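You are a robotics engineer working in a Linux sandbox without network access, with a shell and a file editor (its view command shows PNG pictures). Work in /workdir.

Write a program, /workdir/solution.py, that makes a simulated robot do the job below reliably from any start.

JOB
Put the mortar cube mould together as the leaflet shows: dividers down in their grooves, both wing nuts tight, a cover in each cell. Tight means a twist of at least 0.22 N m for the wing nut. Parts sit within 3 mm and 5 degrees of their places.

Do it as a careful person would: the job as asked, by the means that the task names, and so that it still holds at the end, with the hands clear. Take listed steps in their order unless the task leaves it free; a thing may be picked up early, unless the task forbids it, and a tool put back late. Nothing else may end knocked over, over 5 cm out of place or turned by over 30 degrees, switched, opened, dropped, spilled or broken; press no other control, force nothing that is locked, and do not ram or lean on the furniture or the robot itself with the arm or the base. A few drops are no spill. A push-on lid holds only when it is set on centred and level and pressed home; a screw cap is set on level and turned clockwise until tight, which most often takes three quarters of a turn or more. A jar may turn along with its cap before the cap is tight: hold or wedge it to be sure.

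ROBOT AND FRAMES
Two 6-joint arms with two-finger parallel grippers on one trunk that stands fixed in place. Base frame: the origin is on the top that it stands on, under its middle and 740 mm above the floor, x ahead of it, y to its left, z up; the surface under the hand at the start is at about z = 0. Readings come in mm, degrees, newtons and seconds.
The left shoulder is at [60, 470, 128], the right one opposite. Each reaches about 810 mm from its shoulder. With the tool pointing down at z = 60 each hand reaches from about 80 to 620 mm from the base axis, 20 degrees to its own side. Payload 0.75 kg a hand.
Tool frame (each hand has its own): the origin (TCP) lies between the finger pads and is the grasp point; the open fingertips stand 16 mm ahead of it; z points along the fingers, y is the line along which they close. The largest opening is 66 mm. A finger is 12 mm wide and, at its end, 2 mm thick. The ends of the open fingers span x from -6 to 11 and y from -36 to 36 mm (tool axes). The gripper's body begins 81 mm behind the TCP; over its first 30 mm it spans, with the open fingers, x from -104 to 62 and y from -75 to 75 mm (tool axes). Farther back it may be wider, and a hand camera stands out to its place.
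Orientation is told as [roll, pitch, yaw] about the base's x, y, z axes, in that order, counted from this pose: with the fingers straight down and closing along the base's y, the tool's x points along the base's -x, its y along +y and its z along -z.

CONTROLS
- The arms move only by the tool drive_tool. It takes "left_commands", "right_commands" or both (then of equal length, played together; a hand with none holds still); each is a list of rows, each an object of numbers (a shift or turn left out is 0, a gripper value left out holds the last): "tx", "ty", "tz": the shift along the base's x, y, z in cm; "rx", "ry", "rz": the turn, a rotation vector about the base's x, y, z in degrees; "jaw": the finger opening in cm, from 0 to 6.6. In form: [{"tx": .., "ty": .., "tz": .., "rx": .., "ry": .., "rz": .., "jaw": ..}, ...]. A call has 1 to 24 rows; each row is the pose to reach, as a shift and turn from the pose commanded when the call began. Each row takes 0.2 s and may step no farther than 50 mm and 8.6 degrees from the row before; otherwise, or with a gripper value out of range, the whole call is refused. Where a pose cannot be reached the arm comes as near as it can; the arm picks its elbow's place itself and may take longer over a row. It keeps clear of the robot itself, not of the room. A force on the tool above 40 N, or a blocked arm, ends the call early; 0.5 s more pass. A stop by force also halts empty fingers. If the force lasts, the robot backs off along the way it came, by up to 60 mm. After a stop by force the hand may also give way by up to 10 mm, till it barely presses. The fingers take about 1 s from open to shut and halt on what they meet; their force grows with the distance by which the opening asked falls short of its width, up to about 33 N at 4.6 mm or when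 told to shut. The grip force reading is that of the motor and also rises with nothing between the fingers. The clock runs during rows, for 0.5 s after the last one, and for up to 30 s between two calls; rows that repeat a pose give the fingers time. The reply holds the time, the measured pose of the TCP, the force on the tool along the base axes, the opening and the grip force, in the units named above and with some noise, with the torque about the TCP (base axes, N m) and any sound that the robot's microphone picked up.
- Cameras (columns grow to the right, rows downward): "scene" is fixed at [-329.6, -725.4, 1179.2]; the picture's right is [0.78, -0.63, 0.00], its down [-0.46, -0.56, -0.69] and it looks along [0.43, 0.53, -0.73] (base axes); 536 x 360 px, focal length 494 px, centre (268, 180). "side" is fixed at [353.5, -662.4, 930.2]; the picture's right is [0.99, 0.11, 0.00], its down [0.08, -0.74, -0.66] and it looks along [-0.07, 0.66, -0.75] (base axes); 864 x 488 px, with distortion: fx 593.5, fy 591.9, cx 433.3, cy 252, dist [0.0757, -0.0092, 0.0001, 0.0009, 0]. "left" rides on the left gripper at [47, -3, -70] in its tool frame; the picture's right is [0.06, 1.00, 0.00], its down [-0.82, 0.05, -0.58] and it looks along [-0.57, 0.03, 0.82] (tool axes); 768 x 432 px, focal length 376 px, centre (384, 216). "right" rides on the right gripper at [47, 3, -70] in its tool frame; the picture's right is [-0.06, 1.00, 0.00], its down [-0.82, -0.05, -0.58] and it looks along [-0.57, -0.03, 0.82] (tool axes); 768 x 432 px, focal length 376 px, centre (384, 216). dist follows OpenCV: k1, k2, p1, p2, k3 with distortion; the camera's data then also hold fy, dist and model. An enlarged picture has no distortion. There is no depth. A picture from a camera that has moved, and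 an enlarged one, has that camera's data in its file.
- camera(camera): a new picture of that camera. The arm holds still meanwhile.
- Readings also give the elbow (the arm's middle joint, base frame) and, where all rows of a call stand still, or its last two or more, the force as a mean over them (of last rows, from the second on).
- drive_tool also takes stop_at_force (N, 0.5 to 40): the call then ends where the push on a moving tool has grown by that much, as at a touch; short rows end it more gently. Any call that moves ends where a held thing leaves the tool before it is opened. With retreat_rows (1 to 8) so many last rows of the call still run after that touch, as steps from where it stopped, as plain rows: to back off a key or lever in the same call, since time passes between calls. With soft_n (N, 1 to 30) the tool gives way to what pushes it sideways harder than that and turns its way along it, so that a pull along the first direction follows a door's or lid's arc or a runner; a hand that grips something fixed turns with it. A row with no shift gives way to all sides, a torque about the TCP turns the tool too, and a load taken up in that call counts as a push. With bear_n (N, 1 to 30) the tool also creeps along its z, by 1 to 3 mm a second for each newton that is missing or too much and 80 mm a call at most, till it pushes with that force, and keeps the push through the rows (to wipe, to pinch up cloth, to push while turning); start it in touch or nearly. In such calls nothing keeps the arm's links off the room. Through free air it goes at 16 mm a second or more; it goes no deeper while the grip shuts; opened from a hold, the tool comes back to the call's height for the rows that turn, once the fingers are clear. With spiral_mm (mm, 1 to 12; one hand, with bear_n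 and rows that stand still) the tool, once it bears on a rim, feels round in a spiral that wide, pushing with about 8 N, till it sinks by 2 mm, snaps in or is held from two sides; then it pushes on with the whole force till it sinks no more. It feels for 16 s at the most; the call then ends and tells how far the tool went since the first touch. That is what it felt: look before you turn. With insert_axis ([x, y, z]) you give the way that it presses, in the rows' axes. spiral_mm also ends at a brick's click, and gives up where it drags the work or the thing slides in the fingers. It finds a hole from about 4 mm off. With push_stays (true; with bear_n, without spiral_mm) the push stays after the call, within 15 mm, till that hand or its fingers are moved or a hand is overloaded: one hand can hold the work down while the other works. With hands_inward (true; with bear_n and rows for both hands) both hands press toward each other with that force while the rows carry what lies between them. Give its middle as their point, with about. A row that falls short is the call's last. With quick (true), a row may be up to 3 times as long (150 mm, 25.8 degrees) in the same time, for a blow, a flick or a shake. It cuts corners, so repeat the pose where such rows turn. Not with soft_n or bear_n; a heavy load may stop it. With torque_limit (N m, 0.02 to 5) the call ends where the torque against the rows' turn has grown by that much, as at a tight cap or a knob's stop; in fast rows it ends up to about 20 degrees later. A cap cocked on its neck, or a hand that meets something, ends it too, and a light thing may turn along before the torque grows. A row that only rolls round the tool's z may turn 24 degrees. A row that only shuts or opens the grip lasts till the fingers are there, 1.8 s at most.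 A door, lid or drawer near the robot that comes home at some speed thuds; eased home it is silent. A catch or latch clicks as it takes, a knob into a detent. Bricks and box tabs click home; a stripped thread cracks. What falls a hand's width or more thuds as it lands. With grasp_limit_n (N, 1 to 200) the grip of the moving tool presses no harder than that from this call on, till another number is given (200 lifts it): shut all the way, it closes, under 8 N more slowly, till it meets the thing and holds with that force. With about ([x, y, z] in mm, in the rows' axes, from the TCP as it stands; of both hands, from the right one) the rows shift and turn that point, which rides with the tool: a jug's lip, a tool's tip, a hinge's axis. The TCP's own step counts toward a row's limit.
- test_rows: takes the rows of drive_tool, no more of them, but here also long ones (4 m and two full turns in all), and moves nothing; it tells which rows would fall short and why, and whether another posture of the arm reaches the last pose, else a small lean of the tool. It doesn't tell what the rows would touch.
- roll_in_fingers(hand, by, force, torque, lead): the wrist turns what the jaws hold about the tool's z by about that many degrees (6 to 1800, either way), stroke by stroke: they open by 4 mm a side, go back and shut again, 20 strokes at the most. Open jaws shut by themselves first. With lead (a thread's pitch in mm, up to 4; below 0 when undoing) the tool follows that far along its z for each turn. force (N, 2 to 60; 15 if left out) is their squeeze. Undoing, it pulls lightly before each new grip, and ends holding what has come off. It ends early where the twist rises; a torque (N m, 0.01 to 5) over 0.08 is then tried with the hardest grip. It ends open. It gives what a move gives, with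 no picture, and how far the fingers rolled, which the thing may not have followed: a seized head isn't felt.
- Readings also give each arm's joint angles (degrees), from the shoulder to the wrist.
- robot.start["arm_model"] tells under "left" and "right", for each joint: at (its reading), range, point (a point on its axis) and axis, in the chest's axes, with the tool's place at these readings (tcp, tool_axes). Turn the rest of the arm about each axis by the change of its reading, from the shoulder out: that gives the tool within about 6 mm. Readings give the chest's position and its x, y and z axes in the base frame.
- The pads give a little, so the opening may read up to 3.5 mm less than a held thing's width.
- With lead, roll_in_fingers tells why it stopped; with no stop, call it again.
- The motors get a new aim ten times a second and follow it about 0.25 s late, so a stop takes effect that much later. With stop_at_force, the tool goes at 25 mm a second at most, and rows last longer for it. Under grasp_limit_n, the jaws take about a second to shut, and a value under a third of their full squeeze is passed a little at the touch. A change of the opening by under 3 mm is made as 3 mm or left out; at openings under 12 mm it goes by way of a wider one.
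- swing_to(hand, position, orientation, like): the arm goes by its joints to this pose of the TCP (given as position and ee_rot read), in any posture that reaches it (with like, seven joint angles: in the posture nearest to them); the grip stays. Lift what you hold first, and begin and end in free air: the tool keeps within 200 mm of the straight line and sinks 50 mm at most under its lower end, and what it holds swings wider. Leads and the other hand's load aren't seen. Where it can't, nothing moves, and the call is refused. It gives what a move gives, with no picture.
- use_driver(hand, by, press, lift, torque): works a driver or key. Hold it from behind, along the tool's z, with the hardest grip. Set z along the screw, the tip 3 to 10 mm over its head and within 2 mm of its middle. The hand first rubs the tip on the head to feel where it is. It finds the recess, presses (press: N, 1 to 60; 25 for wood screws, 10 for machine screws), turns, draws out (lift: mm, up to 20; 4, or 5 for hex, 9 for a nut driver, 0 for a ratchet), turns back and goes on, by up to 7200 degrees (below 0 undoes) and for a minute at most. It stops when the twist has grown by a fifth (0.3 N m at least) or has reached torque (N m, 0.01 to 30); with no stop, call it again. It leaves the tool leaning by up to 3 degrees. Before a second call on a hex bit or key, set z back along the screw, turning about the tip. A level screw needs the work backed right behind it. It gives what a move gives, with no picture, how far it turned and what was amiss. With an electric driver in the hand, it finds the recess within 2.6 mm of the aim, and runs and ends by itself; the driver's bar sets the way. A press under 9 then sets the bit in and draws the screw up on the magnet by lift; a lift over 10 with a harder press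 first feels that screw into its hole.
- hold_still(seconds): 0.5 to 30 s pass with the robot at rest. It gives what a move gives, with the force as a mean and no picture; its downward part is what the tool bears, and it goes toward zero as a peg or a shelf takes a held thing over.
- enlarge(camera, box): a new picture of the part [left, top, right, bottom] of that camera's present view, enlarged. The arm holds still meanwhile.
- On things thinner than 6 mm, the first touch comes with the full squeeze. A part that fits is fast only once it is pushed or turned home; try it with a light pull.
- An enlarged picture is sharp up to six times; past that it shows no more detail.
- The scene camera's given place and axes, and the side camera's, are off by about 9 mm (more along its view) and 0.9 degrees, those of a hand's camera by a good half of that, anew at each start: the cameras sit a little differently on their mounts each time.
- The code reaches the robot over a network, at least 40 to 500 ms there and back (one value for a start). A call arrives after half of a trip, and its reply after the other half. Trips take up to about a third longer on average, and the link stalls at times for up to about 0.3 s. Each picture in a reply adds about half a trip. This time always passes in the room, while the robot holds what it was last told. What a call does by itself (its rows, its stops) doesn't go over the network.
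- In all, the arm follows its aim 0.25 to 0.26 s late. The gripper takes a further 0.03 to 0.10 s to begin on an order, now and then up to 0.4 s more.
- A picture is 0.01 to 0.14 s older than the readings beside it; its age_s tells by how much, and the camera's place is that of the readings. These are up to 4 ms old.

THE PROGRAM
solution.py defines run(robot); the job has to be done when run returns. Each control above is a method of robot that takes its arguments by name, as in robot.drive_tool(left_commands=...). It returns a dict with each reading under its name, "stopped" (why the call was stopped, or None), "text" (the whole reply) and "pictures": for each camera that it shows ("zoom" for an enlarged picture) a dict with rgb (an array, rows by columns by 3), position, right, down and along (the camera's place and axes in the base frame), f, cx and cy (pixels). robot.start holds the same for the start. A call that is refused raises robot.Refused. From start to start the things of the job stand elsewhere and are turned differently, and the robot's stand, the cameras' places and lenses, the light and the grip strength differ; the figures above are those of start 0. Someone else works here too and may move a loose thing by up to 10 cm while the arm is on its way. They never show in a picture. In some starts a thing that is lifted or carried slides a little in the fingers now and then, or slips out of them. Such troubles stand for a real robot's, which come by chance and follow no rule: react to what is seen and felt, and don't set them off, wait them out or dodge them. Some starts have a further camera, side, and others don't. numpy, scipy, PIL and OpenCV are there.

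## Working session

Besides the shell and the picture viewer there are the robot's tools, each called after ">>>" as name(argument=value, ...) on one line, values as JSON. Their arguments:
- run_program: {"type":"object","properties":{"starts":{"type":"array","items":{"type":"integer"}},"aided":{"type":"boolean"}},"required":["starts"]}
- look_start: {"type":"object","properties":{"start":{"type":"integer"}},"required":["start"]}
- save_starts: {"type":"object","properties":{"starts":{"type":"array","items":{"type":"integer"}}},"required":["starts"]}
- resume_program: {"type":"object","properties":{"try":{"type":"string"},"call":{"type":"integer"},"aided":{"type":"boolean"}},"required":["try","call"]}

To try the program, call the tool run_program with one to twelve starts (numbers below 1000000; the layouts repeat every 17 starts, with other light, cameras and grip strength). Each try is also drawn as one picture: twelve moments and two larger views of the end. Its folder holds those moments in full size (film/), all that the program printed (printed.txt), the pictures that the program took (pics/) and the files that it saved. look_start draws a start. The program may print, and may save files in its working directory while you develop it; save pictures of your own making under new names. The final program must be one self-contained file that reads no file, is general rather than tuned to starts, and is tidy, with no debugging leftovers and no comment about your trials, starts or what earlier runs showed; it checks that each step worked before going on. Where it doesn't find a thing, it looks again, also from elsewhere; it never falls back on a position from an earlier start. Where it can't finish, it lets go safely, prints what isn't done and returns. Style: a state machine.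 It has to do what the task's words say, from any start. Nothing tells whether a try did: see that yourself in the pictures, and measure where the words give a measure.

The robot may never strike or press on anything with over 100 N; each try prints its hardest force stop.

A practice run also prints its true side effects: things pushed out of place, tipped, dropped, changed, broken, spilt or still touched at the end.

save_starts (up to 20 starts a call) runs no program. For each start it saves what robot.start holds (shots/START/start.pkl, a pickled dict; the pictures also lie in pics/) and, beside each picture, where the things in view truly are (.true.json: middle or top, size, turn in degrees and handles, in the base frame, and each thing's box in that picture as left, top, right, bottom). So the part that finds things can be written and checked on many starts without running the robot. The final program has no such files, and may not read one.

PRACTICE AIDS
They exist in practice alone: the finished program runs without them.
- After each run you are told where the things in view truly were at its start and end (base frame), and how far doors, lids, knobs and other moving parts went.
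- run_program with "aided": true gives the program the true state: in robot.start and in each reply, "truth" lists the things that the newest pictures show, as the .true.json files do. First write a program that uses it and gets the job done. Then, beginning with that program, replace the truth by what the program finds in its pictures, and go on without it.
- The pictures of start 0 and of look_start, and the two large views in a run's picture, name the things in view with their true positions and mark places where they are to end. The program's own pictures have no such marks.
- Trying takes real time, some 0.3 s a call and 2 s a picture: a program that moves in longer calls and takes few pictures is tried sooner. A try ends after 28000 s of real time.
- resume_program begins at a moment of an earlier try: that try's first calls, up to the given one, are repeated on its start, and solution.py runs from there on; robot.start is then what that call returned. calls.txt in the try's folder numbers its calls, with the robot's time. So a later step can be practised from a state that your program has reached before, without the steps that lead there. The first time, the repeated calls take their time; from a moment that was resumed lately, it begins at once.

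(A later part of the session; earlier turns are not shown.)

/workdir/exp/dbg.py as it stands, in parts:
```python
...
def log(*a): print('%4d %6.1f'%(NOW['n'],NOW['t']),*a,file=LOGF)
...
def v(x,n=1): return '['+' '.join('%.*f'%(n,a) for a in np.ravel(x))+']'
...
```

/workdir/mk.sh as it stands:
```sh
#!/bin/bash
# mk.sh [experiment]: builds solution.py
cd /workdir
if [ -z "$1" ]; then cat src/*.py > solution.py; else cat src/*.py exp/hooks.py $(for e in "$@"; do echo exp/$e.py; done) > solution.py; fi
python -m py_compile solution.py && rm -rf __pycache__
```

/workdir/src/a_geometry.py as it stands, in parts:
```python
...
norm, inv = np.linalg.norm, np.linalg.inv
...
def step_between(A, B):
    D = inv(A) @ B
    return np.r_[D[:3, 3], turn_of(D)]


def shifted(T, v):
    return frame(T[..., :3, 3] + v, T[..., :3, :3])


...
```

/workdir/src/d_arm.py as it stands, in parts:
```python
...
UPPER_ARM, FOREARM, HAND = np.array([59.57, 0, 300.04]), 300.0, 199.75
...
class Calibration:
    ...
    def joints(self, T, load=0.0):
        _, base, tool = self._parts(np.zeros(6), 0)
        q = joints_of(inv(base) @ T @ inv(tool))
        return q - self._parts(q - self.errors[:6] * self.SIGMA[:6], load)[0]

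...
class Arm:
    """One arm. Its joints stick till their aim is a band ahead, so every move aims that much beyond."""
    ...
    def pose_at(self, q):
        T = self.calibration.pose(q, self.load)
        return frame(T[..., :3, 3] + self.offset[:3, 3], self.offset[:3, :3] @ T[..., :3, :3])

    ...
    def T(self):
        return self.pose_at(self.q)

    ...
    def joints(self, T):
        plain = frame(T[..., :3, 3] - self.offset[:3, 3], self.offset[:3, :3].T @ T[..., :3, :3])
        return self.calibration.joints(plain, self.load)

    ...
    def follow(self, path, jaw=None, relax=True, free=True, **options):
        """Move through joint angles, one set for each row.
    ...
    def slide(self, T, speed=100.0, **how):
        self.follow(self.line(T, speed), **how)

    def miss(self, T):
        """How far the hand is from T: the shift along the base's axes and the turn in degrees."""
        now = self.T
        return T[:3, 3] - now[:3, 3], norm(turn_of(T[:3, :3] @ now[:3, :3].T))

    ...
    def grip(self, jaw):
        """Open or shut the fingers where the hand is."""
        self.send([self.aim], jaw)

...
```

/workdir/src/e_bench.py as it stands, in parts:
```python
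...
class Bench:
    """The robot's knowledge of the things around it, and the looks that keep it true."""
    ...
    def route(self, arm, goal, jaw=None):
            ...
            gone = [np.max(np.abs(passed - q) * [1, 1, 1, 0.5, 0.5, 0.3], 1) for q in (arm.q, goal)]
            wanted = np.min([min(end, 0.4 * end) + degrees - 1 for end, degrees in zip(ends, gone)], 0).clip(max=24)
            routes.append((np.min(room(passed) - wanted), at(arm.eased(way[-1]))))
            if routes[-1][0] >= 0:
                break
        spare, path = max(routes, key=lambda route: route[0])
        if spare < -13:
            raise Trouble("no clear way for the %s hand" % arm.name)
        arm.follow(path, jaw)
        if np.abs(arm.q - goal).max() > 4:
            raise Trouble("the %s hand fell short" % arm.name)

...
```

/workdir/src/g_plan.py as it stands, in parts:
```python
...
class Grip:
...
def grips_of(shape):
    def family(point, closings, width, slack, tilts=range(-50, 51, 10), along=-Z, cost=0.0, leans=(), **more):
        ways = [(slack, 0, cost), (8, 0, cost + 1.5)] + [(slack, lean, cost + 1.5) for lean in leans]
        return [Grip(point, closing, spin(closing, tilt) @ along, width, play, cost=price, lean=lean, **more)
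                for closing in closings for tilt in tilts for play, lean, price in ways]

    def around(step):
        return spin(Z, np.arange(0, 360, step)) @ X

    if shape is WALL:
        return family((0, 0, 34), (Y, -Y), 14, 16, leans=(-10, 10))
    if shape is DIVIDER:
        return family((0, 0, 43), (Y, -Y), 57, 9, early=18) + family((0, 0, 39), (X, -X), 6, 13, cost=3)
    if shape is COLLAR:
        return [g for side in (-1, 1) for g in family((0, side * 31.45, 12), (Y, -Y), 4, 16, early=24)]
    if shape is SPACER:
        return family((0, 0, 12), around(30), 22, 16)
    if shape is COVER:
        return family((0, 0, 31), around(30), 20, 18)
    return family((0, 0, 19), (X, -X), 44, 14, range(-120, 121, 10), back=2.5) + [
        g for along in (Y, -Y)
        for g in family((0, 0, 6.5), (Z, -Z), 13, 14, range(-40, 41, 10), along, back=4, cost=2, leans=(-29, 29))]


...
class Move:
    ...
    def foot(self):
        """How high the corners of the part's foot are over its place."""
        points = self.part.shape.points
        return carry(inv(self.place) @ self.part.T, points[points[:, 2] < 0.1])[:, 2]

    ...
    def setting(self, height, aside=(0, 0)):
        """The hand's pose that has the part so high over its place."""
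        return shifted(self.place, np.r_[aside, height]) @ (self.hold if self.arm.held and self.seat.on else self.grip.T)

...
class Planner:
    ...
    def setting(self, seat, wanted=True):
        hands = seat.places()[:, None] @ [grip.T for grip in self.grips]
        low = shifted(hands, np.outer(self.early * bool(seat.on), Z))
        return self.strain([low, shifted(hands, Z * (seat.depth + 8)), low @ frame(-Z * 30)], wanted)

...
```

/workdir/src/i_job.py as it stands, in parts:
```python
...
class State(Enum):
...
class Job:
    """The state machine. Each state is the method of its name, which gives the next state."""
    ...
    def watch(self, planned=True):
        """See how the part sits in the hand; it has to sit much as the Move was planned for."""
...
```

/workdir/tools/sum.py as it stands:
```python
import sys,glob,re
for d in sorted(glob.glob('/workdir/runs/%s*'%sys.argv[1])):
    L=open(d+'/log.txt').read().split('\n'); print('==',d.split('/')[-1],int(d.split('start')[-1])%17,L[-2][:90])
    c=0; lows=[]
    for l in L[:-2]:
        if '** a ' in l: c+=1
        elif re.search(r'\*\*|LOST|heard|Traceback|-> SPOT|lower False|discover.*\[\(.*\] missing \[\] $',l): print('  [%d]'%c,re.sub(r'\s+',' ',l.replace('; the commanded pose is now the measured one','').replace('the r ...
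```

```bash
cd /workdir; ls runs | tail -30; python tools/sum.py 038 | cut -c1-170 | head -150
```

```text
030_start57
030_start62
031_start52
032_start52
033_start62
033_start68
033_start73
033_start75
033_start76
033_start77
033_start78
033_start80
033_start81
033_start82
033_start83
033_start84
034_start82
035_start82
036_start82
037_start82
038_start68
038_start73
038_start75
038_start77
038_start80
038_start86
038_start87
038_start88
038_start89
038_start91
== 038_start68 0  418  675.8 ** Not done: wall, divider, divider, divider, divider, collar, spacer, spacer,
  [1]  129 190.6 ** carry: the left hand was stopped: stopped in row 9 (left hand): the held thing left the tool
  [1]  135 200.8 ** seek: the left hand fell short
  [1]  155 220.8 discover 0.8s [('wall', '[507 11 0]')] missing [] 
  [1]  163 242.2 LOST wall [507 11 0] [0.07 434.84]
  [1]  163 242.2 ** reach: the wall is not where it was
  [1]  187 282.1 discover 1.0s [('wall', '[506 -12 0]')] missing [] 
  [1]  189 282.1 plan wall right at [506 -12 0] -> SPOT [210 50 0] tilt 22/20 q3 62/93 cost 9.1 early 0 0.5s
  [1]  192 290.3 LOST wall [506 -12 0] [0.06 560.58]
  [1]  192 290.3 ** reach: the wall is not where it was
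  [1]  213 322.2 discover 1.1s [('wall', '[507 23 0]')] missing [] 
  [1]  220 339.8 LOST wall [507 23 0] [0.05 443.86]
  [1]  220 339.8 ** reach: the wall is not where it was
  [1]  242 373.2 discover 1.1s [('wall', '[506 -12 0]')] missing [] 
  [1]  244 373.2 plan wall right at [506 -12 0] -> SPOT [210 50 0] tilt 22/20 q3 62/93 cost 9.1 early 0 0.5s
  [1]  247 381.5 LOST wall [506 -12 0] [0.07 562.67]
  [1]  247 381.5 ** reach: the wall is not where it was
  [1]  268 414.7 discover 1.1s [('wall', '[507 -12 0]')] missing [] 
  [1]  270 414.7 plan wall right at [507 -12 0] -> SPOT [210 50 0] tilt 22/20 q3 62/93 cost 9.1 early 0 0.4s
  [1]  273 423.0 LOST wall [507 -12 0] [0.06 561.05]
  [1]  273 423.0 ** reach: the wall is not where it was
  [1]  294 453.7 discover 0.8s [('wall', '[507 -17 0]')] missing [] 
  [1]  296 453.7 plan wall right at [507 -17 0] -> SPOT [210 50 0] tilt 20/20 q3 48/91 cost 9.0 early 0 0.4s
  [1]  299 463.6 LOST wall [507 -17 0] [0.08 314.63]
  [1]  299 463.6 ** reach: the wall is not where it was
  [1]  320 493.3 discover 0.9s [('wall', '[507 14 0]')] missing [] 
  [1]  328 514.5 LOST wall [507 14 0] [0.05 437.08]
  [1]  328 514.5 ** reach: the wall is not where it was
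  [1]  351 552.9 discover 1.0s [('wall', '[507 19 0]')] missing [] 
  [1]  358 573.1 LOST wall [507 19 0] [0.05 431.74]
  [1]  358 573.1 ** reach: the wall is not where it was
  [1]  380 608.5 discover 0.9s [('wall', '[507 -2 0]')] missing [] 
  [1]  382 608.5 plan wall right at [507 -2 0] -> SPOT [210 50 0] tilt 22/20 q3 59/93 cost 9.2 early 0 0.4s
  [1]  385 616.6 LOST wall [507 -2 0] [0.07 564.58]
  [1]  385 616.6 ** reach: the wall is not where it was
  [1]  408 652.0 discover 1.0s [('wall', '[507 -12 0]')] missing [] 
  [1]  410 652.0 plan wall right at [507 -12 0] -> SPOT [210 50 0] tilt 22/20 q3 62/93 cost 9.1 early 0 0.4s
  [1]  413 660.2 LOST wall [507 -12 0] [0.06 554.23]
  [1]  413 660.2 ** reach: the wall is not where it was
== 038_start73 5  858 1552.1 ** Not done: wing nut, cover, cover, cover, tightening the wing nuts
  [2]  216 341.6 lower False [1.4 0.2 52.1 -0.2 -0.6 0.5] F [-4.5 3.8 -5.5]
  [5]  354 629.2 ** reach: the divider has moved
  [5]  368 646.7 plan divider left at [272 396 29] -> SPOT [190 190 0] tilt 10/4 q3 138/129 cost 6.9 early 18 1.3s
  [10]  586 1029.8 plan wing nut left at [113 37 8] -> SPOT [180 36 9] tilt 22/20 q3 93/108 cost 13.4 early 0 4.8s
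  [10]  599 1049.6 plan wing nut left at [114 38 34] -> SPOT [180 36 9] tilt 34/8 q3 89/100 cost 10.1 early 0 4.7s
  [10]  609 1068.1 plan wing nut left at [177 33 9] -> SPOT [180 36 9] tilt 8/20 q3 100/108 cost 12.9 early 0 4.6s
  [10]  623 1090.8 plan wing nut left at [180 32 33] -> SPOT [180 36 9] tilt 4/22 q3 95/109 cost 10.3 early 0 4.7s
  [10]  633 1108.4 plan wing nut left at [180 39 9] -> SPOT [190 18 9] tilt 2/10 q3 97/89 cost 12.4 early 0 4.8s
  [10]  643 1126.4 plan wing nut left at [180 35 32] -> SPOT [190 18 9] tilt 6/9 q3 97/88 cost 9.6 early 0 5.1s
  [10]  656 1165.4 plan wing nut right at [193 17 9] -> SPOT [184 -80 9] tilt 16/0 q3 66/101 cost 12.3 early 0 4.8s
  [10]  671 1196.8 plan wing nut right at [193 14 32] -> SPOT [184 -80 9] tilt 18/1 q3 63/101 cost 9.3 early 0 5.1s
  [10]  681 1216.1 plan wing nut right at [182 -79 9] -> SPOT [184 -80 9] tilt 3/20 q3 102/104 cost 12.0 early 0 5.4s
  [10]  696 1246.0 plan wing nut right at [184 -78 31] -> SPOT [184 -80 9] tilt 6/16 q3 101/103 cost 9.3 early 0 5.5s
  [10]  706 1264.2 plan wing nut right at [184 -82 9] -> SPOT [184 -80 9] tilt 17/0 q3 104/101 cost 12.0 early 0 5.7s
  [10]  718 1284.9 plan wing nut right at [185 -83 33] -> SPOT [184 -80 9] tilt 16/1 q3 102/102 cost 9.3 early 0 5.7s
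  [10]  728 1303.4 plan wing nut right at [186 -81 9] -> SPOT [184 -80 9] tilt 17/0 q3 104/101 cost 12.0 early 0 5.7s
  [10]  741 1326.7 plan wing nut right at [187 -81 35] -> SPOT [184 -80 9] tilt 16/1 q3 101/102 cost 9.2 early 0 5.6s
  [10]  751 1344.9 plan wing nut right at [184 -82 9] -> SPOT [184 -80 9] tilt 17/0 q3 104/102 cost 12.0 early 0 5.3s
  [10]  761 1363.3 plan wing nut right at [185 -82 35] -> SPOT [184 -80 9] tilt 16/1 q3 102/102 cost 9.3 early 0 5.3s
  [10]  771 1381.2 plan wing nut right at [185 -83 9] -> SPOT [184 -80 9] tilt 17/0 q3 104/101 cost 12.0 early 0 5.5s
  [10]  783 1403.2 plan wing nut right at [186 -84 33] -> SPOT [184 -80 9] tilt 16/1 q3 102/102 cost 9.3 early 0 5.6s
  [10]  793 1421.5 plan wing nut right at [186 -81 9] -> SPOT [184 -80 9] tilt 17/0 q3 103/101 cost 11.9 early 0 5.7s
  [10]  806 1444.9 plan wing nut right at [186 -83 34] -> SPOT [184 -80 9] tilt 16/0 q3 102/102 cost 9.3 early 0 5.8s
  [10]  816 1463.3 plan wing nut right at [184 -80 9] -> SPOT [184 -80 9] tilt 16/0 q3 103/101 cost 11.9 early 0 5.8s
  [10]  826 1482.2 plan wing nut right at [185 -80 35] -> SPOT [184 -80 9] tilt 16/0 q3 102/101 cost 9.3 early 0 5.7s
  [10]  836 1500.8 plan wing nut right at [187 -79 9] -> SPOT [184 -80 9] tilt 16/0 q3 103/101 cost 11.9 early 0 5.5s
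  [10]  848 1522.6 plan wing nut right at [187 -78 33] -> SPOT [184 -80 9] tilt 16/0 q3 101/101 cost 9.2 early 0 5.6s
== 038_start75 7  923 1522.6 ** Not done: wing nut, cover, cover, cover, tightening the wing nuts
  [0]  90 164.8 ** reach: the wall has moved
  [1]  143 237.9 ** grasp: the left hand was stopped: stopped in row 8 (left hand): the held thing left the tool
  [1]  149 251.2 ** seek: the left hand fell short
  [1]  173 299.0 ** carry: the left hand fell short
  [5]  365 622.1 ** insert: the divider has slid in the fingers
  [5]  391 684.6 lower False [0.1 -0.7 24.1 0.2 0.1 0.0] F [-8.7 14.2 -6.0]
  [6]  474 833.0 lower False [-1.7 1.6 35.7 0.7 0.0 -0.0] F [8.2 16.2 3.2]
  [6]  486 844.8 lower False [-2.8 1.6 40.4 1.0 0.4 0.5] F [7.6 13.8 1.9]
  [6]  504 862.5 lower False [-0.2 2.2 36.2 0.4 -0.2 0.2] F [-1.1 -2.3 -4.6]
  [10]  666 1066.0 plan wing nut right at [470 -48 9] -> SPOT [402 -190 9] tilt 20/20 q3 50/100 cost 14.0 early 0 4.9s
  [10]  678 1091.4 plan wing nut right at [472 -49 38] -> SPOT [190 -162 9] tilt 31/9 q3 61/118 cost 9.6 early 0 5.3s
  [10]  690 1119.8 plan wing nut right at [192 -160 10] -> SPOT [190 -162 9] tilt 17/0 q3 107/114 cost 12.1 early 0 4.7s
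  [10]  701 1137.7 plan wing nut right at [191 -160 33] -> SPOT [190 -162 9] tilt 17/1 q3 105/115 cost 9.4 early 0 5.2s
  [10]  711 1154.2 plan wing nut right at [191 -163 9] -> SPOT [190 -162 9] tilt 17/0 q3 107/114 cost 12.1 early 0 5.4s
  [10]  723 1174.0 plan wing nut right at [192 -163 32] -> SPOT [190 -162 9] tilt 17/1 q3 105/115 cost 9.4 early 0 5.5s
  [10]  733 1190.8 plan wing nut right at [187 -163 9] -> SPOT [190 -162 9] tilt 5/10 q3 116/110 cost 12.1 early 0 5.9s
  [10]  746 1212.0 plan wing nut right at [185 -161 30] -> SPOT [190 -162 9] tilt 6/11 q3 115/110 cost 9.4 early 0 5.9s
  [10]  756 1229.2 plan wing nut right at [189 -160 9] -> SPOT [190 -162 9] tilt 3/10 q3 115/110 cost 12.0 early 0 5.9s
  [10]  768 1249.4 plan wing nut right at [190 -159 31] -> SPOT [190 -162 9] tilt 6/10 q3 114/110 cost 9.4 early 0 5.6s
  [10]  778 1266.3 plan wing nut right at [192 -161 9] -> SPOT [190 -162 9] tilt 18/0 q3 106/114 cost 12.1 early 0 5.3s
  [10]  788 1282.4 plan wing nut right at [193 -162 32] -> SPOT [190 -162 9] tilt 17/1 q3 105/115 cost 9.4 early 0 5.5s
  [10]  798 1299.3 plan wing nut right at [186 -162 9] -> SPOT [190 -162 9] tilt 6/10 q3 116/110 cost 12.1 early 0 5.8s
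  [10]  807 1319.1 ** grasp: the right hand was stopped: stopped in row 9 (right hand): the held thing left the tool
  [10]  813 1326.4 discover 2.3s [('wing nut', '[194 -168 9]')] missing [] 
  [10]  815 1326.4 plan wing nut right at [194 -168 9] -> SPOT [190 -162 9] tilt 15/0 q3 109/114 cost 12.0 early 0 5.7s
  [10]  825 1347.7 plan wing nut right at [193 -169 34] -> SPOT [190 -162 9] tilt 17/1 q3 106/115 cost 9.4 early 0 5.8s
  [10]  835 1364.8 plan wing nut right at [187 -163 9] -> SPOT [190 -162 9] tilt 5/10 q3 116/110 cost 12.0 early 0 5.7s
  [10]  848 1385.5 plan wing nut right at [187 -162 32] -> SPOT [190 -162 9] tilt 6/10 q3 115/110 cost 9.4 early 0 5.8s
  [10]  858 1402.5 plan wing nut right at [188 -160 9] -> SPOT [190 -162 9] tilt 4/10 q3 115/110 cost 12.0 early 0 5.7s
  [10]  869 1421.1 plan wing nut right at [186 -159 32] -> SPOT [190 -162 9] tilt 6/10 q3 114/110 cost 9.4 early 0 5.6s
  [10]  879 1437.9 plan wing nut right at [189 -159 9] -> SPOT [190 -162 9] tilt 4/10 q3 115/110 cost 12.0 early 0 5.6s
  [10]  891 1458.2 plan wing nut right at [190 -157 31] -> SPOT [190 -162 9] tilt 6/10 q3 113/110 cost 9.4 early 0 5.7s
  [10]  901 1475.1 plan wing nut right at [187 -161 9] -> SPOT [190 -162 9] tilt 1/10 q3 114/110 cost 12.0 early 0 5.8s
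  [10]  913 1495.5 plan wing nut right at [186 -160 31] -> SPOT [190 -162 9] tilt 5/11 q3 113/110 cost 9.5 early 0 5.7s
== 038_start77 9 1824 3761.6 ** Not done: divider, collar, spacer, spacer, wing nut, wing nut, cover, cover
  [0]  65 98.8 LOST wing nut [408 -306 9] [0.17 139.46]
  [0]  80 137.5 discover 1.8s [('wing nut', '[408 -297 9]')] missing [] 
  [1]  123 204.9 plan wall right at [452 -67 0] -> SPOT [190 50 0] tilt 20/20 q3 66/78 cost 7.6 early 0 0.7s
  [1]  138 230.7 plan wall right at [454 -60 28] -> SPOT [190 50 0] tilt 19/21 q3 62/81 cost 6.5 early 0 0.5s
  [1]  153 265.0 ** reach: the wall has moved
  [3]  299 490.1 ** insert: the divider has slid in the fingers
  [3]  307 504.3 ** carry: the divider has slid in the fingers
  [4]  377 638.3 ** insert: the divider has slid in the fingers
  [4]  412 719.9 lower False [10.0 2.3 56.5 0.7 0.5 0.0] F [3.5 -3.2 -1.3]
  [4]  436 774.6 ** insert: the divider has slid in the fingers
  [4]  441 785.3 plan divider left at [345 -1 77] -> SPOT [410 250 0] tilt 11/28 q3 56/103 cost 7.4 early 18 1.4s
  [4]  449 810.0 LOST divider [410 250 0] [0.03 202.79]
  [5]  699 1341.9 ** choose: no way is found to take a divider to its place
  [5]  801 1560.8 ** choose: no way is found to take a divider to its place
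  [5]  903 1780.7 ** choose: no way is found to take a divider to its place
  [5] 1005 2000.0 ** choose: no way is found to take a divider to its place
  [5] 1107 2219.7 ** choose: no way is found to take a divider to its place
  [5] 1209 2436.3 ** choose: no way is found to take a divider to its place
  [5] 1311 2653.7 ** choose: no way is found to take a divider to its place
  [5] 1413 2873.7 ** choose: no way is found to take a divider to its place
  [5] 1515 3094.9 ** choose: no way is found to take a divider to its place
  [5] 1617 3315.5 ** choose: no way is found to take a divider to its place
  [5] 1719 3535.0 ** choose: no way is found to take a divider to its place
  [5] 1821 3753.7 ** choose: no way is found to take a divider to its place
== 038_start80 12  822 1532.0 ** Not done: divider, divider, divider, divider, collar, spacer, spacer, wing 
  [0]  49 89.5 LOST wall [521 -46 0] [0.27 263.95]
  [0]  76 160.2 discover 0.9s [('collar', '[549 -280 0]')] missing [] 
  [1]  118 226.8 plan wall right at [449 -67 0] -> SPOT [190 50 0] tilt 10/10 q3 67/70 cost 6.8 early 0 1.0s
  [1]  132 253.1 plan wall right at [451 -66 28] -> SPOT [190 50 0] tilt 10/10 q3 65/76 cost 6.4 early 0 1.0s
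  [2]  193 362.9 plan divider left at [132 281 31] -> SPOT [190 50 0] tilt 11/10 q3 134/94 cost 7.1 early 18 1.7s
  [2]  217 406.1 plan divider left at [191 51 27] -> SPOT [190 50 0] tilt 9/11 q3 92/94 cost 7.2 early 18 1.2s
  [2]  276 528.9 ** insert: the divider has slid in the fingers
  [2]  315 623.1 ** release: the divider does not sit right
  [2]  345 684.5 lower False [-0.3 0.4 53.4 0.5 3.8 -0.0] F [-4.8 7.8 -6.2]
  [2]  369 713.1 lower False [-0.3 0.1 53.2 0.0 2.0 -0.0] F [-2.8 4.4 -3.5]
  [2]  399 755.1 lower False [1.7 1.8 53.1 -0.1 1.7 0.6] F [0.0 -0.6 -2.2]
  [2]  411 769.7 ** insert: the divider has slid in the fingers
  [2]  416 774.2 plan divider left at [350 160 75] -> SPOT [190 50 0] tilt 2/12 q3 85/96 cost 7.2 early 18 1.6s
  [2]  466 882.9 lower False [0.2 -1.5 53.8 -0.4 1.9 0.1] F [-5.1 3.4 -6.4]
  [2]  484 927.5 lower False [2.2 0.8 56.5 0.8 1.7 0.0] F [0.5 0.7 -3.6]
  [2]  508 984.6 lower False [3.5 0.4 53.6 -0.5 0.2 0.0] F [-4.8 3.4 -5.4]
  [2]  532 1048.2 ** insert: the divider has slid in the fingers
  [2]  555 1085.9 lower False [3.6 0.2 45.3 -2.2 -1.8 0.3] F [5.0 -5.3 -0.9]
  [2]  567 1116.4 ** insert: the divider has slid in the fingers
  [2]  599 1165.4 lower False [1.8 -2.0 48.5 -1.4 -5.0 1.1] F [-3.9 3.6 -5.8]
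  [2]  620 1211.9 lower False [1.6 -0.2 45.7 -1.5 2.0 1.6] F [-5.2 3.5 -6.6]
  [2]  632 1240.0 lower False [-0.5 2.1 51.1 1.4 0.4 0.2] F [-0.8 1.4 -3.8]
```

View /workdir/start0/pics/000_side.png

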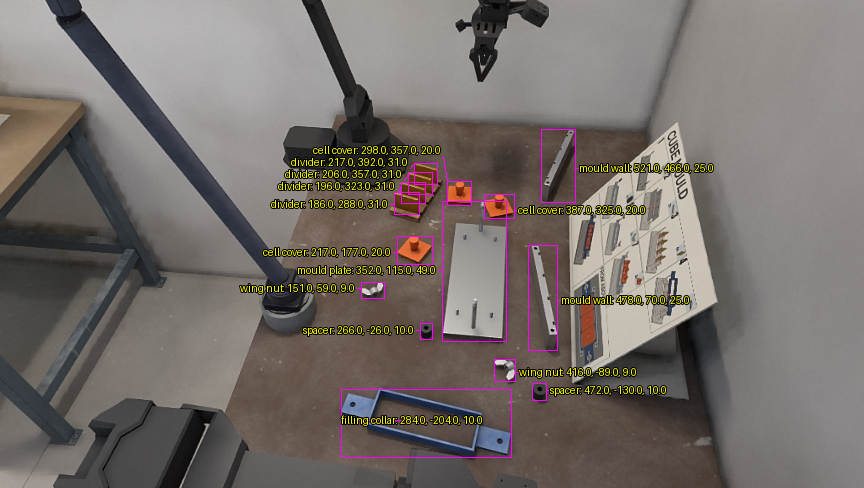

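```bash
cd /workdir; grep -n -B12 -A6 "fell short" runs/038_start75/log.txt | cut -c1-230 | head -70; sed -n 140,152p runs/038_start75/calls.txt | cut -c1-250
```

```text
48- 130  215.6   look#28 x1 l hand [-0.4 0.2 0.4 0.0 0.1 0.0] sup [0.90 4537.52] 0.9s | wall [0.3 0.7 0.0 0.4 -0.0 0.0] sup [0.90 1155.44 0.90] gap 29.6 truth [317.0, 78.0, 39.0] yaw 89.0 tilt 0 (me [296 65 39] 89)
49- 130  215.6   takes True [ 0.3  0.7  0.   0.4 -0.   0. ]
50- 130  215.6 ** a wall is in place
51- 132  215.6   plan wall left at [415 9 0] -> seat [360 65 14] tilt 10/10 q3 52/59 cost 2.2 early 0 0.0s
52- 132  215.6 REACH
53- 135  224.4   look#29 x2 l hand [0.1 -0.2 0.0 0.5 0.0 -0.0] sup [0.91 912.65] 0.5s | wall [0.1 0.2 0.0 0.0 0.0 0.2] sup [0.96 343.75 0.95] gap 29.6 truth [436.0, 21.0, 25.0] yaw 92.0 tilt 0 (me [415 10 25] 92)
54- 135  224.4 GRASP
55- 143  237.9 STOP drive_tool stopped in row 8 (left hand): the held thing left the tool; the commanded pose is now the measured one
56- 143  237.9    from [-47.2 47.6 51.7 -7.0 74.2 -134.3] to [-47.2 46.7 48.6 -6.9 78.2 -134.8] rows 6 row4 [-47.2 46.8 49.2 -6.9 77.5 -134.7] now [-47.1 45.5 48.1 -7.0 78.4 -135.0] F [-10.1 10.9 -2.3]
57- 143  237.9 ** grasp: the left hand was stopped: stopped in row 8 (left hand): the held thing left the tool; the commanded pose is now the measured one
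58- 143  237.9 RECOVER
59- 146  241.2 SEEK
60: 149  251.2 ** seek: the left hand fell short
61- 149  251.2 RECOVER
62- 151  253.3 SEEK
63- 154  255.7   look#30 x1 l hand [-0.5 -0.1 -0.1 0.2 0.3 0.1] sup [0.89 2586.69] 0.3s
64- 154  255.7    BACK wall [420 9 0] [0.85 872.99]
65- 156  255.7   plan wall left at [420 9 0] -> seat [360 65 14] tilt 10/10 q3 51/59 cost 2.3 early 0 0.0s
66- 156  255.7 REACH
67- 159  266.1   look#31 x2 l hand [-0.4 -0.0 0.2 0.4 0.0 0.0] sup [0.90 847.14] 0.5s | wall [0.2 0.2 0.0 0.0 0.0 0.2] sup [0.96 333.60 0.94] gap 30.0 truth [440.0, 20.0, 25.0] yaw 92.0 tilt 0 (me [420 9 25] 93)
68- 159  266.1 GRASP
69- 166  279.0 CARRY
70- 168  279.0   look#33 x1 l hand [0.4 -0.0 -0.2 -0.1 0.1 0.0] sup [0.88 2680.83] 0.6s | wall [-1.1 0.0 1.2 -0.8 -0.3 -0.0] sup [0.92 765.91 0.86] gap 13.7 truth [444.0, 18.0, 57.0] yaw 93.0 tilt 1 (me [423 8 56] 93)
71- 169  279.0   plan wall left at [423 7 31] -> seat [360 64 14] tilt 11/10 q3 45/57 cost 1.0 early 0 0.0s
72: 173  299.0 ** carry: the left hand fell short
73- 173  299.0 RECOVER
74- 175  301.4 CARRY
75- 177  301.4   look#35 x1 l hand [0.1 -0.2 -0.2 0.1 0.1 0.1] sup [0.87 2511.92] 0.6s | wall [0.5 0.1 -0.7 0.7 0.2 0.2] sup [0.88 564.04 0.88] gap 13.7 truth [381.0, 77.0, 70.0] yaw -91.0 tilt 2 (me [360 65 70] -91)
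76- 178  301.4   plan wall left at [360 65 45] -> seat [360 65 14] tilt 9/10 q3 57/59 cost 0.9 early 0 0.0s
77- 181  303.8   look#37 x1 l hand [-0.5 0.3 -0.4 0.0 0.1 0.1] sup [0.86 2444.03] 0.6s | wall [0.0 0.0 0.1 -0.0 -0.1 0.0] sup [0.84 560.32 0.83] gap 13.7 truth [381.0, 76.0, 65.0] yaw -91.0 tilt 0 (me [361 65 66] -90)
78- 181  303.8 INSERT
140 233.2 s drive_tool
141 234.3 s drive_tool
142 235.4 s hold_still
143 237.9 s drive_tool
144 239.0 s hold_still
145 240.2 s drive_tool
146 241.2 s hold_still
147 241.3 s test_rows
148 246.8 s drive_tool
149 251.2 s drive_tool
150 252.2 s hold_still
151 253.3 s hold_still
152 253.4 s test_rows
```

```bash
cd /workdir; cp -r src backup/src_0540; ls runs/038_start75/*.pkl | head -20; cat exp/e20.py; cat exp/hooks.py | head -60; cat >> exp/dbg.py <<'E'
_route=Bench.route
def route(self,arm,goal,jaw=None):
    q=arm.q
    try: _route(self,arm,goal,jaw)
    finally:
        if np.abs(arm.q-goal).max()>2.5: log('   route from',v(q),'goal',v(goal),'now',v(arm.q),'F',v(arm.force))
Bench.route=route
E
cat > exp/e21.py <<'E'
RESUME='/workdir/runs/038_start75/job_0166_carry.pkl'
UNTIL=lambda job: NOW['state'] in('recover','insert')
_send=Arm.send
def send(self,aims,*a,**k):
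    log('send from',v(self.aim),'q',v(self.q)); 
    for x in aims[::3]: log('      ',v(x))
    r=_send(self,aims,*a,**k); log('   -> aim',v(self.aim),'q',v(self.q)); return r
Arm.send=send
_read=Arm.read
def read(self,reply):
    _read(self,reply); log('   read',v(self.q),reply[self.name+'_joint angles'])
Arm.read=read
E
./mk.sh dbg e21
```

```text
runs/038_start75/job_0033_choose.pkl
runs/038_start75/job_0060_choose.pkl
runs/038_start75/job_0086_choose.pkl
runs/038_start75/job_0092_choose.pkl
runs/038_start75/job_0106_carry.pkl
runs/038_start75/job_0113_insert.pkl
runs/038_start75/job_0130_choose.pkl
runs/038_start75/job_0146_choose.pkl
runs/038_start75/job_0151_choose.pkl
runs/038_start75/job_0154_choose.pkl
runs/038_start75/job_0166_carry.pkl
runs/038_start75/job_0175_carry.pkl
runs/038_start75/job_0181_insert.pkl
runs/038_start75/job_0198_choose.pkl
runs/038_start75/job_0210_carry.pkl
runs/038_start75/job_0217_insert.pkl
runs/038_start75/job_0242_choose.pkl
runs/038_start75/job_0254_carry.pkl
runs/038_start75/job_0261_insert.pkl
runs/038_start75/job_0286_choose.pkl
RESUME='/workdir/runs/033_start82/job_0546_insert.pkl'
import pickle, time
np.set_printoptions(precision=2,suppress=True,linewidth=200)
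KIND={'mould plate':PLATE,'mould wall':WALL,'divider':DIVIDER,'filling collar':COLLAR,'spacer':SPACER,'wing nut':NUT,'cell cover':COVER,'slotted block':RACK}
def draw(fit,view,k=1):
    im=(255*(view.rgb/255.)**0.75).astype(np.uint8); im=cv2.resize(im,None,fx=k,fy=k,interpolation=cv2.INTER_CUBIC)
    for e in fit.edges:
        if e.view is view:
            p=view.project(carry(e.body.T,e.local))[0]
            for (u,v),m in zip(p,e.matches()): cv2.circle(im,(int((u+.5)*k*16-8),int((v+.5)*k*16-8)),14,(0,255,0) if m>.4 else (255,0,0),-1,cv2.LINE_AA,4)
    return im
def true_T(t):
    x,y,z=t['centre']
    if t['name']=='wing nut' and t['tilt']>45: return flat(x,y,t['yaw'],z)@frame(R=turn(X*90))@frame((0,0,-12))
    return flat(x,y,t['yaw'],t['foot_top_z'][0])
#HOOKS
COUNT=[0]; LOG=[]; CAMS={}
def snap(tag,fit,views=None):
    for v in views or {id(e.view):e.view for e in fit.edges}.values():
        COUNT[0]+=1; cv2.imwrite('%03d_%s.jpg'%(COUNT[0],tag),draw(fit,v)[...,::-1])
def raw(robot,cam,tag,box=None):
    r=robot.enlarge(camera=cam,box=[float(b) for b in box]) if box is not None else robot.camera(camera=cam)
    p=list(r['pictures'].values())[0]; COUNT[0]+=1; cv2.imwrite('%03d_%s.jpg'%(COUNT[0],tag),(255*(p['rgb'][...,::-1]/255.)**.75).astype(np.uint8)); return p
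def peek(robot,P,tag,k=6,cam='side'):
    c=CAMS.get(cam) or CAMS.setdefault(cam,robot.camera(camera=cam)['pictures'][cam]); d=np.array(P)-c['position']; z=d@c['along']; h,w=c['rgb'].shape[:2]
    u=np.clip(c['cx']+c['f']*(d@c['right'])/z,w/k/2,w-w/k/2); v=np.clip(c['cy']+c['f']*(d@c['down'])/z,h/k/2,h-h/k/2)
    return raw(robot,cam,tag,[u-w/k/2,v-h/k/2,u+w/k/2,v+h/k/2])
def from_truth(b,robot):
    for t in robot.start['truth']:
        if t['name'] in KIND:
            s=KIND[t['name']]; b.parts.append(Part(s,true_T(t),flatly(.5,.5),LYING if s is NUT and t['tilt']>45 else np.eye(4)))
    D=b.all(DIVIDER)
    if not b.all(RACK) and len(D)==4:
        c=np.mean([d.T[:3,3] for d in D],0); b.parts.append(Part(RACK,flat(c[0],c[1],yaw_of(D[0].T)),flatly(.5,.5)))
    b.fixtures+=[Body(LEAFLET,flat(540,100,0)),Body(block_shape((150,-1000,0),(560,-322,60)),np.eye(4)),Body(block_shape((-120,max(590,max(carry(p.T,p.shape.points)[:,1].max() for p in b.parts)+15),0),(900,900,900)),np.eye(4))]
def calibrate(b,arms=None):
    plate=b.all(PLATE)[0].T[:3,3]
    for arm in arms or b.arms:
        f=b.find_camera(arm); print(arm.name,'mount',step_between(arm.mount.prior,arm.mount.T),arm.mount.doubt,np.array(f.support()))
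        side=np.array([330,380,0.]) if arm.side>0 else np.array([350,-200,0.])
        for point,roll,dist,tilt in ((side,0,330,0),((plate+side)/2,-50,330,0),(plate,0,300,0),(plate,70,280,20),(side,140,280,0),(plate,-70,260,20),(side,-130,260,0)):
            T=b.gaze(arm,point,roll,dist,tilt)
            if arm.room(arm.joints(T))<0: print('skip'); continue
            b.travel(arm,T); t=time.time(); before=arm.T; f=b.look(arm,rounds=4)
            print(arm.name,'miss',step_between(T,before),'fix',step_between(before,arm.T),np.array(f.support()),'%.1fs'%(time.time()-t))
        b.park(arm)
SHAPES={s.name:s for s in KIND.values()}
def state(b):
    return dict(arms=[(a.calibration.errors,a.calibration.spread,a.calibration.sightings,a.mount.T,a.aim,a.jaw) for a in b.arms],over=b.overhead.T,
      parts=[(p.shape.name,p.T,p.rest,p.fitted) for p in b.parts])
def restore(b,s):
    for a,(e,sp,si,m,aim,jaw) in zip(b.arms,s['arms']):
        a.calibration.errors,a.calibration.spread,a.calibration.sightings=e,sp,si; a.mount.T=m; a.aim=aim; a.jaw=jaw; a.hand.T=a.T
    b.overhead.T=s['over']
    for n,T,rest,fitted in s['parts']:
        b.parts.append(Part(SHAPES[n],T,flatly(.5,.5),rest)); b.parts[-1].fitted=fitted
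    pl=b.all(PLATE)[0]
    for p in b.parts:
        if p.fitted: p.put(p.T,(.3,.3),pl.pose)
def keep(view):
    LOG.append(dict(pic=dict(rgb=view.rgb,f=view.f,cx=view.centre[0]+.5,cy=view.centre[1]+.5),T=view.T,bodies=[(x.shape.name,x.T) for x in view.bodies],screens=[(x.shape.name,x.T) for x in view.screens]))
```

>>> resume_program(try="038_start75", call=166, aided=true)

```text
start 75: the program ran to its end; ended at 315 s after 14 calls; force stops 0; side effects: none; picture: runs/039_start75/film.png
truly, at the start (base frame, mm): mould plate middle [349.0, 77.0, 49.0], turned -91.0 degrees; mould wall middle [482.0, 239.0, 25.0], turned -84.0 degrees; mould wall middle [436.0, 21.0, 25.0], turned 92.0 degrees; divider middle [297.0, 420.0, 31.0], turned -68.0 degrees; divider middle [310.0, 387.0, 31.0], turned -68.0 degrees; divider middle [324.0, 354.0, 31.0], turned -68.0 degrees; divider middle [337.0, 320.0, 31.0], turned -68.0 degrees; filling collar middle [341.0, -190.0, 10.0], turned 3.0 degrees; spacer middle [258.0, 11.0, 10.0], turned -58.0 degrees; spacer middle [279.0, -287.0, 10.0], turned 119.0 degrees; cell cover middle [451.0, 507.0, 20.0], turned 124.0 degrees; cell cover middle [420.0, 329.0, 20.0], turned 88.0 degrees; cell cover middle [220.0, 224.0, 20.0], turned 136.0 degrees; wing nut middle [478.0, -38.0, 9.0], turned -87.0 degrees; wing nut middle [194.0, 35.0, 9.0], turned -4.0 degrees; slotted block middle [317.0, 370.0, 8.0], turned -68.0 degrees
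truly, at the end (base frame, mm): mould plate middle [349.0, 77.0, 49.0], turned -91.0 degrees; mould wall middle [317.0, 78.0, 39.0], turned 89.0 degrees; mould wall middle [381.0, 76.0, 39.0], turned -91.0 degrees; divider middle [297.0, 420.0, 31.0], turned -68.0 degrees; divider middle [310.0, 387.0, 31.0], turned -68.0 degrees; divider middle [324.0, 354.0, 31.0], turned -68.0 degrees; divider middle [337.0, 320.0, 31.0], turned -68.0 degrees; filling collar middle [341.0, -190.0, 10.0], turned 3.0 degrees; spacer middle [258.0, 11.0, 10.0], turned -58.0 degrees; spacer middle [279.0, -287.0, 10.0], turned 119.0 degrees; cell cover middle [451.0, 507.0, 20.0], turned 124.0 degrees; cell cover middle [420.0, 329.0, 20.0], turned 88.0 degrees; cell cover middle [220.0, 224.0, 20.0], turned 136.0 degrees; wing nut middle [478.0, -38.0, 9.0], turned -87.0 degrees; wing nut middle [194.0, 35.0, 9.0], turned -4.0 degrees; keystone middle [474.0, -780.0, 36.0], turned -95.0 degrees
314 Not done: wall, divider, divider, divider, divider, collar,
```

```bash
cd /workdir; cut -c1-200 runs/039_start75/log.txt | head -70
```

```text
 166    0.0 CARRY
 168    0.0   look#2 x1 l hand [0.5 -0.0 -0.3 -0.1 0.0 0.0] sup [0.89 2678.96] 0.6s | wall [-1.1 0.1 1.2 -0.8 -0.2 -0.0] sup [0.92 766.83 0.87] gap 13.7 truth [443.0, 18.0, 57.0] yaw 93.0 tilt 1 (me [
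 169    0.0   plan wall left at [423 7 31] -> seat [360 64 14] tilt 11/10 q3 45/58 cost 1.0 early 0 0.0s
 169    0.0 send from [-46.8 44.3 45.7 -7.2 78.3 -135.6] q [-46.8 47.2 46.4 -6.9 78.4 -135.6]
 169    0.0        [-46.8 42.9 45.7 -7.0 78.6 -135.6]
 169    0.0        [-46.8 41.0 45.7 -7.0 80.5 -135.6]
 169    0.0        [-46.8 38.7 45.7 -7.0 82.9 -135.6]
 169    0.0        [-46.8 36.4 45.7 -7.0 85.2 -135.6]
 169    0.0        [-46.8 34.1 45.7 -7.0 87.5 -135.6]
 169    0.0        [-46.8 31.9 45.7 -7.0 89.9 -135.6]
 169    0.0        [-46.8 29.6 45.7 -7.0 92.2 -135.6]
 169    0.0        [-46.8 27.3 45.7 -7.0 94.6 -135.6]
 169    0.0        [-46.8 25.1 45.7 -7.0 96.9 -135.6]
 169    0.0        [-46.8 22.9 45.7 -7.0 99.3 -135.6]
 169    0.0        [-46.8 20.6 45.7 -7.0 101.6 -135.6]
 169    0.0        [-46.8 20.6 47.4 -7.0 101.1 -135.6]
 169    0.0        [-46.8 20.6 50.5 -7.0 98.0 -135.6]
 169    0.0        [-46.8 20.6 54.6 -7.0 93.9 -135.6]
 169    0.0        [-47.7 19.2 54.3 -5.3 96.6 -113.7]
 169    0.0        [-48.5 19.1 54.3 -3.7 99.0 -91.7]
 169    0.0        [-49.3 19.0 54.3 -2.1 101.4 -69.7]
 169    0.0        [-50.0 18.8 54.3 -0.5 103.7 -47.8]
 169    0.0        [-50.8 18.7 54.3 1.2 106.1 -25.8]
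 169    0.0        [-51.5 18.6 54.3 2.8 108.5 -3.8]
 169    0.0        [-52.3 18.5 54.3 4.4 110.8 18.2]
 169    0.0        [-53.1 18.4 54.3 6.0 113.2 40.1]
 169    0.0        [-53.0 24.2 53.7 5.9 109.9 41.0]
 169    0.0        [-53.0 28.4 53.7 5.9 105.6 41.0]
 169    0.0        [-53.0 32.6 53.7 5.9 101.3 41.0]
 169    0.0        [-53.0 36.9 53.7 5.9 97.0 41.0]
 169    0.0        [-53.0 40.5 53.7 5.9 93.4 41.0]
 169    0.0        [-53.0 39.3 53.7 5.9 93.4 41.0]
 170  285.6    read [-46.8 29.3 47.8 -6.7 95.7 -135.6] [46.8, 29.3, 0.0, 47.9, 6.8, 95.6, 135.5]
 171  291.0    read [-49.3 21.6 56.9 -1.6 98.9 -77.8] [49.3, 21.5, 0.0, 57.0, 1.7, 98.9, 77.8]
 172  296.4    read [-53.0 30.3 58.5 5.7 99.5 40.5] [53.0, 30.3, 0.0, 58.5, -5.7, 99.5, -40.6]
 173  299.0    read [-53.0 40.1 58.3 5.9 89.6 40.5] [53.0, 40.2, 0.0, 58.2, -5.9, 89.8, -40.6]
 173  299.0    -> aim [-53.0 39.3 53.7 5.9 93.4 41.0] q [-53.0 40.1 58.3 5.9 89.6 40.5]
 173  299.0    route from [-46.8 47.2 46.4 -6.9 78.4 -135.6] goal [-53.0 42.0 54.4 5.8 93.3 41.0] now [-53.0 40.1 58.3 5.9 89.6 40.5] F [-1.2 2.0 -6.3]
 175  299.0   look#4 x1 l hand [-0.2 0.2 -0.2 0.2 0.1 0.3] sup [0.85 2464.61] 0.7s | wall [0.6 -0.1 -0.6 0.2 0.0 -0.2] sup [0.83 565.41 0.81] gap 13.7 truth [380.0, 77.0, 61.0] yaw -91.0 tilt 1 (me [3
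 175  299.0 INSERT
 175  299.0 send from [-53.0 37.5 57.6 6.0 89.7 40.5] q [-53.0 40.1 58.3 5.9 89.6 40.5]
 175  299.0        [-53.0 38.9 58.0 6.0 89.5 40.4]
 175  299.0        [-53.0 39.3 59.2 6.0 87.9 40.2]
 175  299.0        [-53.0 39.8 60.6 6.0 86.0 40.0]
 175  299.0        [-53.0 40.5 61.8 6.0 84.2 39.8]
 175  299.0        [-53.0 40.6 62.0 6.0 83.8 39.8]
 176  302.9 STOP drive_tool stopped in row 10 (left hand): the force on the tool changed by as much as was asked; the commanded pose now lies on the row's line, as far along as the tool got
 176  302.9    read [-53.0 41.2 60.7 6.0 86.0 40.3] [53.1, 41.1, 0.0, 60.7, -6.0, 85.9, -40.3]
 176  302.9    -> aim [-53.0 38.6 60.0 6.1 86.1 40.3] q [-53.0 41.2 60.7 6.0 86.0 40.3]
 176  302.9      slide [1.0 -0.8 14.6] dq [-0.00 1.76 4.00 0.04 -5.72 -0.57] err [-0.00 -0.69 -1.60 0.08 2.06 0.31] F [-5 7 -4] push
 176  302.9 send from [-53.0 38.6 60.0 6.1 86.1 40.3] q [-53.0 41.2 60.7 6.0 86.0 40.3]
 176  302.9        [-53.0 38.6 60.0 6.1 86.1 40.3]
 177  303.8    read [-53.0 41.2 60.7 5.8 86.2 40.4] [53.0, 41.1, 0.0, 60.7, -5.9, 86.2, -40.4]
 177  303.8    -> aim [-53.0 38.6 60.0 6.1 86.1 40.3] q [-53.0 41.2 60.7 5.8 86.2 40.4]
 177  303.8 send from [-53.0 38.6 60.0 6.1 86.1 40.3] q [-53.0 41.2 60.7 5.8 86.2 40.4]
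 177  303.8        [-53.0 38.3 60.0 5.8 86.4 40.6]
 177  303.8        [-53.0 37.4 57.6 5.8 89.7 40.9]
 177  303.8        [-53.0 36.7 54.1 5.8 93.9 41.3]
 177  303.8        [-53.0 36.5 51.7 5.9 96.5 41.6]
 178  306.8    read [-53.0 40.2 53.6 5.8 96.3 41.3] [53.0, 40.3, 0.0, 53.5, -5.8, 96.3, -41.3]
 178  306.8    -> aim [-53.0 37.7 52.1 5.9 96.2 41.4] q [-53.0 40.2 53.6 5.8 96.3 41.3]
 178  306.8      slide [-3.0 3.5 -13.3] dq [0.00 -1.81 -8.28 0.01 10.04 1.00] err [-0.00 0.88 1.14 -0.06 0.03 -0.12] F [2 -2 0] 
 178  306.8 send from [-53.0 38.6 53.2 5.9 96.3 41.3] q [-53.0 40.2 53.6 5.8 96.3 41.3]
 178  306.8        [-53.0 37.4 53.2 5.8 96.5 41.3]
 178  306.8        [-53.0 34.2 53.2 5.8 99.8 41.3]
 178  306.8        [-53.0 30.8 54.2 5.8 102.6 41.3]
 178  306.8        [-49.5 27.3 57.6 5.2 102.1 38.2]
 178  306.8        [-45.1 22.9 60.8 4.7 102.5 34.4]
 178  306.8        [-39.7 17.5 64.7 4.0 103.0 29.8]
 178  306.8        [-33.2 11.0 69.4 3.2 103.6 24.2]
```

```bash
cd /workdir; python - <<'E'
import re
p='src/g_plan.py'; s=open(p).read()
s=s.replace("""        return family((0, 0, 43), (Y, -Y), 57, 9, early=18) + family((0, 0, 39), (X, -X), 6, 13, cost=3)""",
"""        return family((0, 0, 28), (X, -X), 6, 13) + family((0, 0, 39), (X, -X), 6, 13, cost=1)""")
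open(p,'w').write(s)
p='src/d_arm.py'; s=open(p).read()
s=s.replace('''    def miss(self, T):''','''    def wriggle(self, T, radius):
        """Press on to T while the waist and the wrist, which turn easily, lead the fingers round in a spiral of so many mm."""
        share = np.linspace(0, 1, 22)[1:]
        swirl = np.degrees(radius) * np.interp(share, (0, 0.85, 1), (0.3, 1, 0)) * np.exp(6j * np.pi * share)
        path = self.q + np.outer(np.minimum(2.5 * share, 1), self.joints(T) - self.q)
        path[:, 0] += swirl.real / norm((T[:3, 3] - self.shoulder)[:2])
        path[:, 4] += swirl.imag / (HAND + 30)
        self.follow(path, relax=False, free=False)

    def miss(self, T):''')
open(p,'w').write(s)
E
cat > exp/wig.py <<'E'
RNG=np.random.default_rng(1)
def insert(self):
    move=self.move; arm=move.arm; NOW['state']='x'
    for k in range(TRIALS):
        a=RNG.uniform(0,2*np.pi); aside=RNG.uniform(0.6,1.6)*np.array([np.cos(a),np.sin(a)])
        for height in (11,7.5,4.5,2):
            arm.slide(move.setting(move.seat.depth+height,aside),30,relax=False)
            if height==7.5: self.watch(planned=False)
        h0=move.hold; e=step_between(move.place,move.part.T); r=RADII[k%len(RADII)]; s='TRY r %.1f entry %s'%(r,v(e))
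        for below in (3.5,7):
            arm.wriggle(move.setting(move.seat.depth-below,aside),r); self.watch(planned=False)
            s+=' | %s top %.1f'%(v(step_between(move.place,move.part.T)),move.foot.max()-move.seat.depth)
            if move.foot.max()-move.seat.depth<-3: break
        log(s,'swing',v(step_between(h0,move.hold)[3:]))
        arm.slide(shifted(arm.T,Z*(move.seat.depth+8-move.foot.min())),30)
        arm.slide(move.setting(move.seat.depth+14),30)
        if norm(step_between(move.grip.T,move.hold)[3:])>25: break
    return State.DONE
Job.insert=insert
Job.finish=lambda self:None
E
grep -n "a wall is in place" runs/038_start80/log.txt runs/038_start77/log.txt runs/038_start73/log.txt; ls runs/038_start80/*choose.pkl runs/038_start77/*choose.pkl | head -30
```

```text
runs/038_start80/log.txt:60: 115  219.7 ** a wall is in place
runs/038_start80/log.txt:95: 179  338.6 ** a wall is in place
runs/038_start77/log.txt:52: 119  196.7 ** a wall is in place
runs/038_start77/log.txt:107: 207  324.5 ** a wall is in place
runs/038_start73/log.txt:57: 131  212.3 ** a wall is in place
runs/038_start73/log.txt:91: 179  272.0 ** a wall is in place
runs/038_start77/job_0029_choose.pkl
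runs/038_start77/job_0055_choose.pkl
runs/038_start77/job_0085_choose.pkl
runs/038_start77/job_0119_choose.pkl
runs/038_start77/job_0146_choose.pkl
runs/038_start77/job_0155_choose.pkl
runs/038_start77/job_0207_choose.pkl
runs/038_start77/job_0262_choose.pkl
runs/038_start77/job_0340_choose.pkl
runs/038_start77/job_0449_choose.pkl
runs/038_start77/job_0550_choose.pkl
runs/038_start77/job_0598_choose.pkl
runs/038_start77/job_0699_choose.pkl
runs/038_start77/job_0701_choose.pkl
runs/038_start77/job_0801_choose.pkl
runs/038_start77/job_0803_choose.pkl
runs/038_start77/job_0903_choose.pkl
runs/038_start77/job_0905_choose.pkl
runs/038_start77/job_1005_choose.pkl
runs/038_start77/job_1007_choose.pkl
runs/038_start77/job_1107_choose.pkl
runs/038_start77/job_1109_choose.pkl
runs/038_start77/job_1209_choose.pkl
runs/038_start77/job_1211_choose.pkl
runs/038_start77/job_1311_choose.pkl
runs/038_start77/job_1313_choose.pkl
runs/038_start77/job_1413_choose.pkl
runs/038_start77/job_1415_choose.pkl
runs/038_start77/job_1515_choose.pkl
runs/038_start77/job_1517_choose.pkl
```

```bash
cd /workdir; python - <<'E'
p='src/e_bench.py'; s=open(p).read()
s=s.replace('''        arm.follow(path, jaw)
        if np.abs(arm.q - goal).max() > 4:
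''','''        for leg in np.split(path, [-7]) if len(path) > 24 else [path]:
            arm.follow(leg, jaw)
        if np.abs(arm.q - goal).max() > 2.5:
            arm.slide(arm.pose_at(goal), 50)
        if np.abs(arm.q - goal).max() > 4:
''')
open(p,'w').write(s)
E
cat > exp/e22.py <<'E'
RESUME='/workdir/runs/038_start77/job_0207_choose.pkl'
TRIALS=18; RADII=(0,1.5,2.5)
E
./mk.sh dbg wig e22
```

```text
(no output)
```

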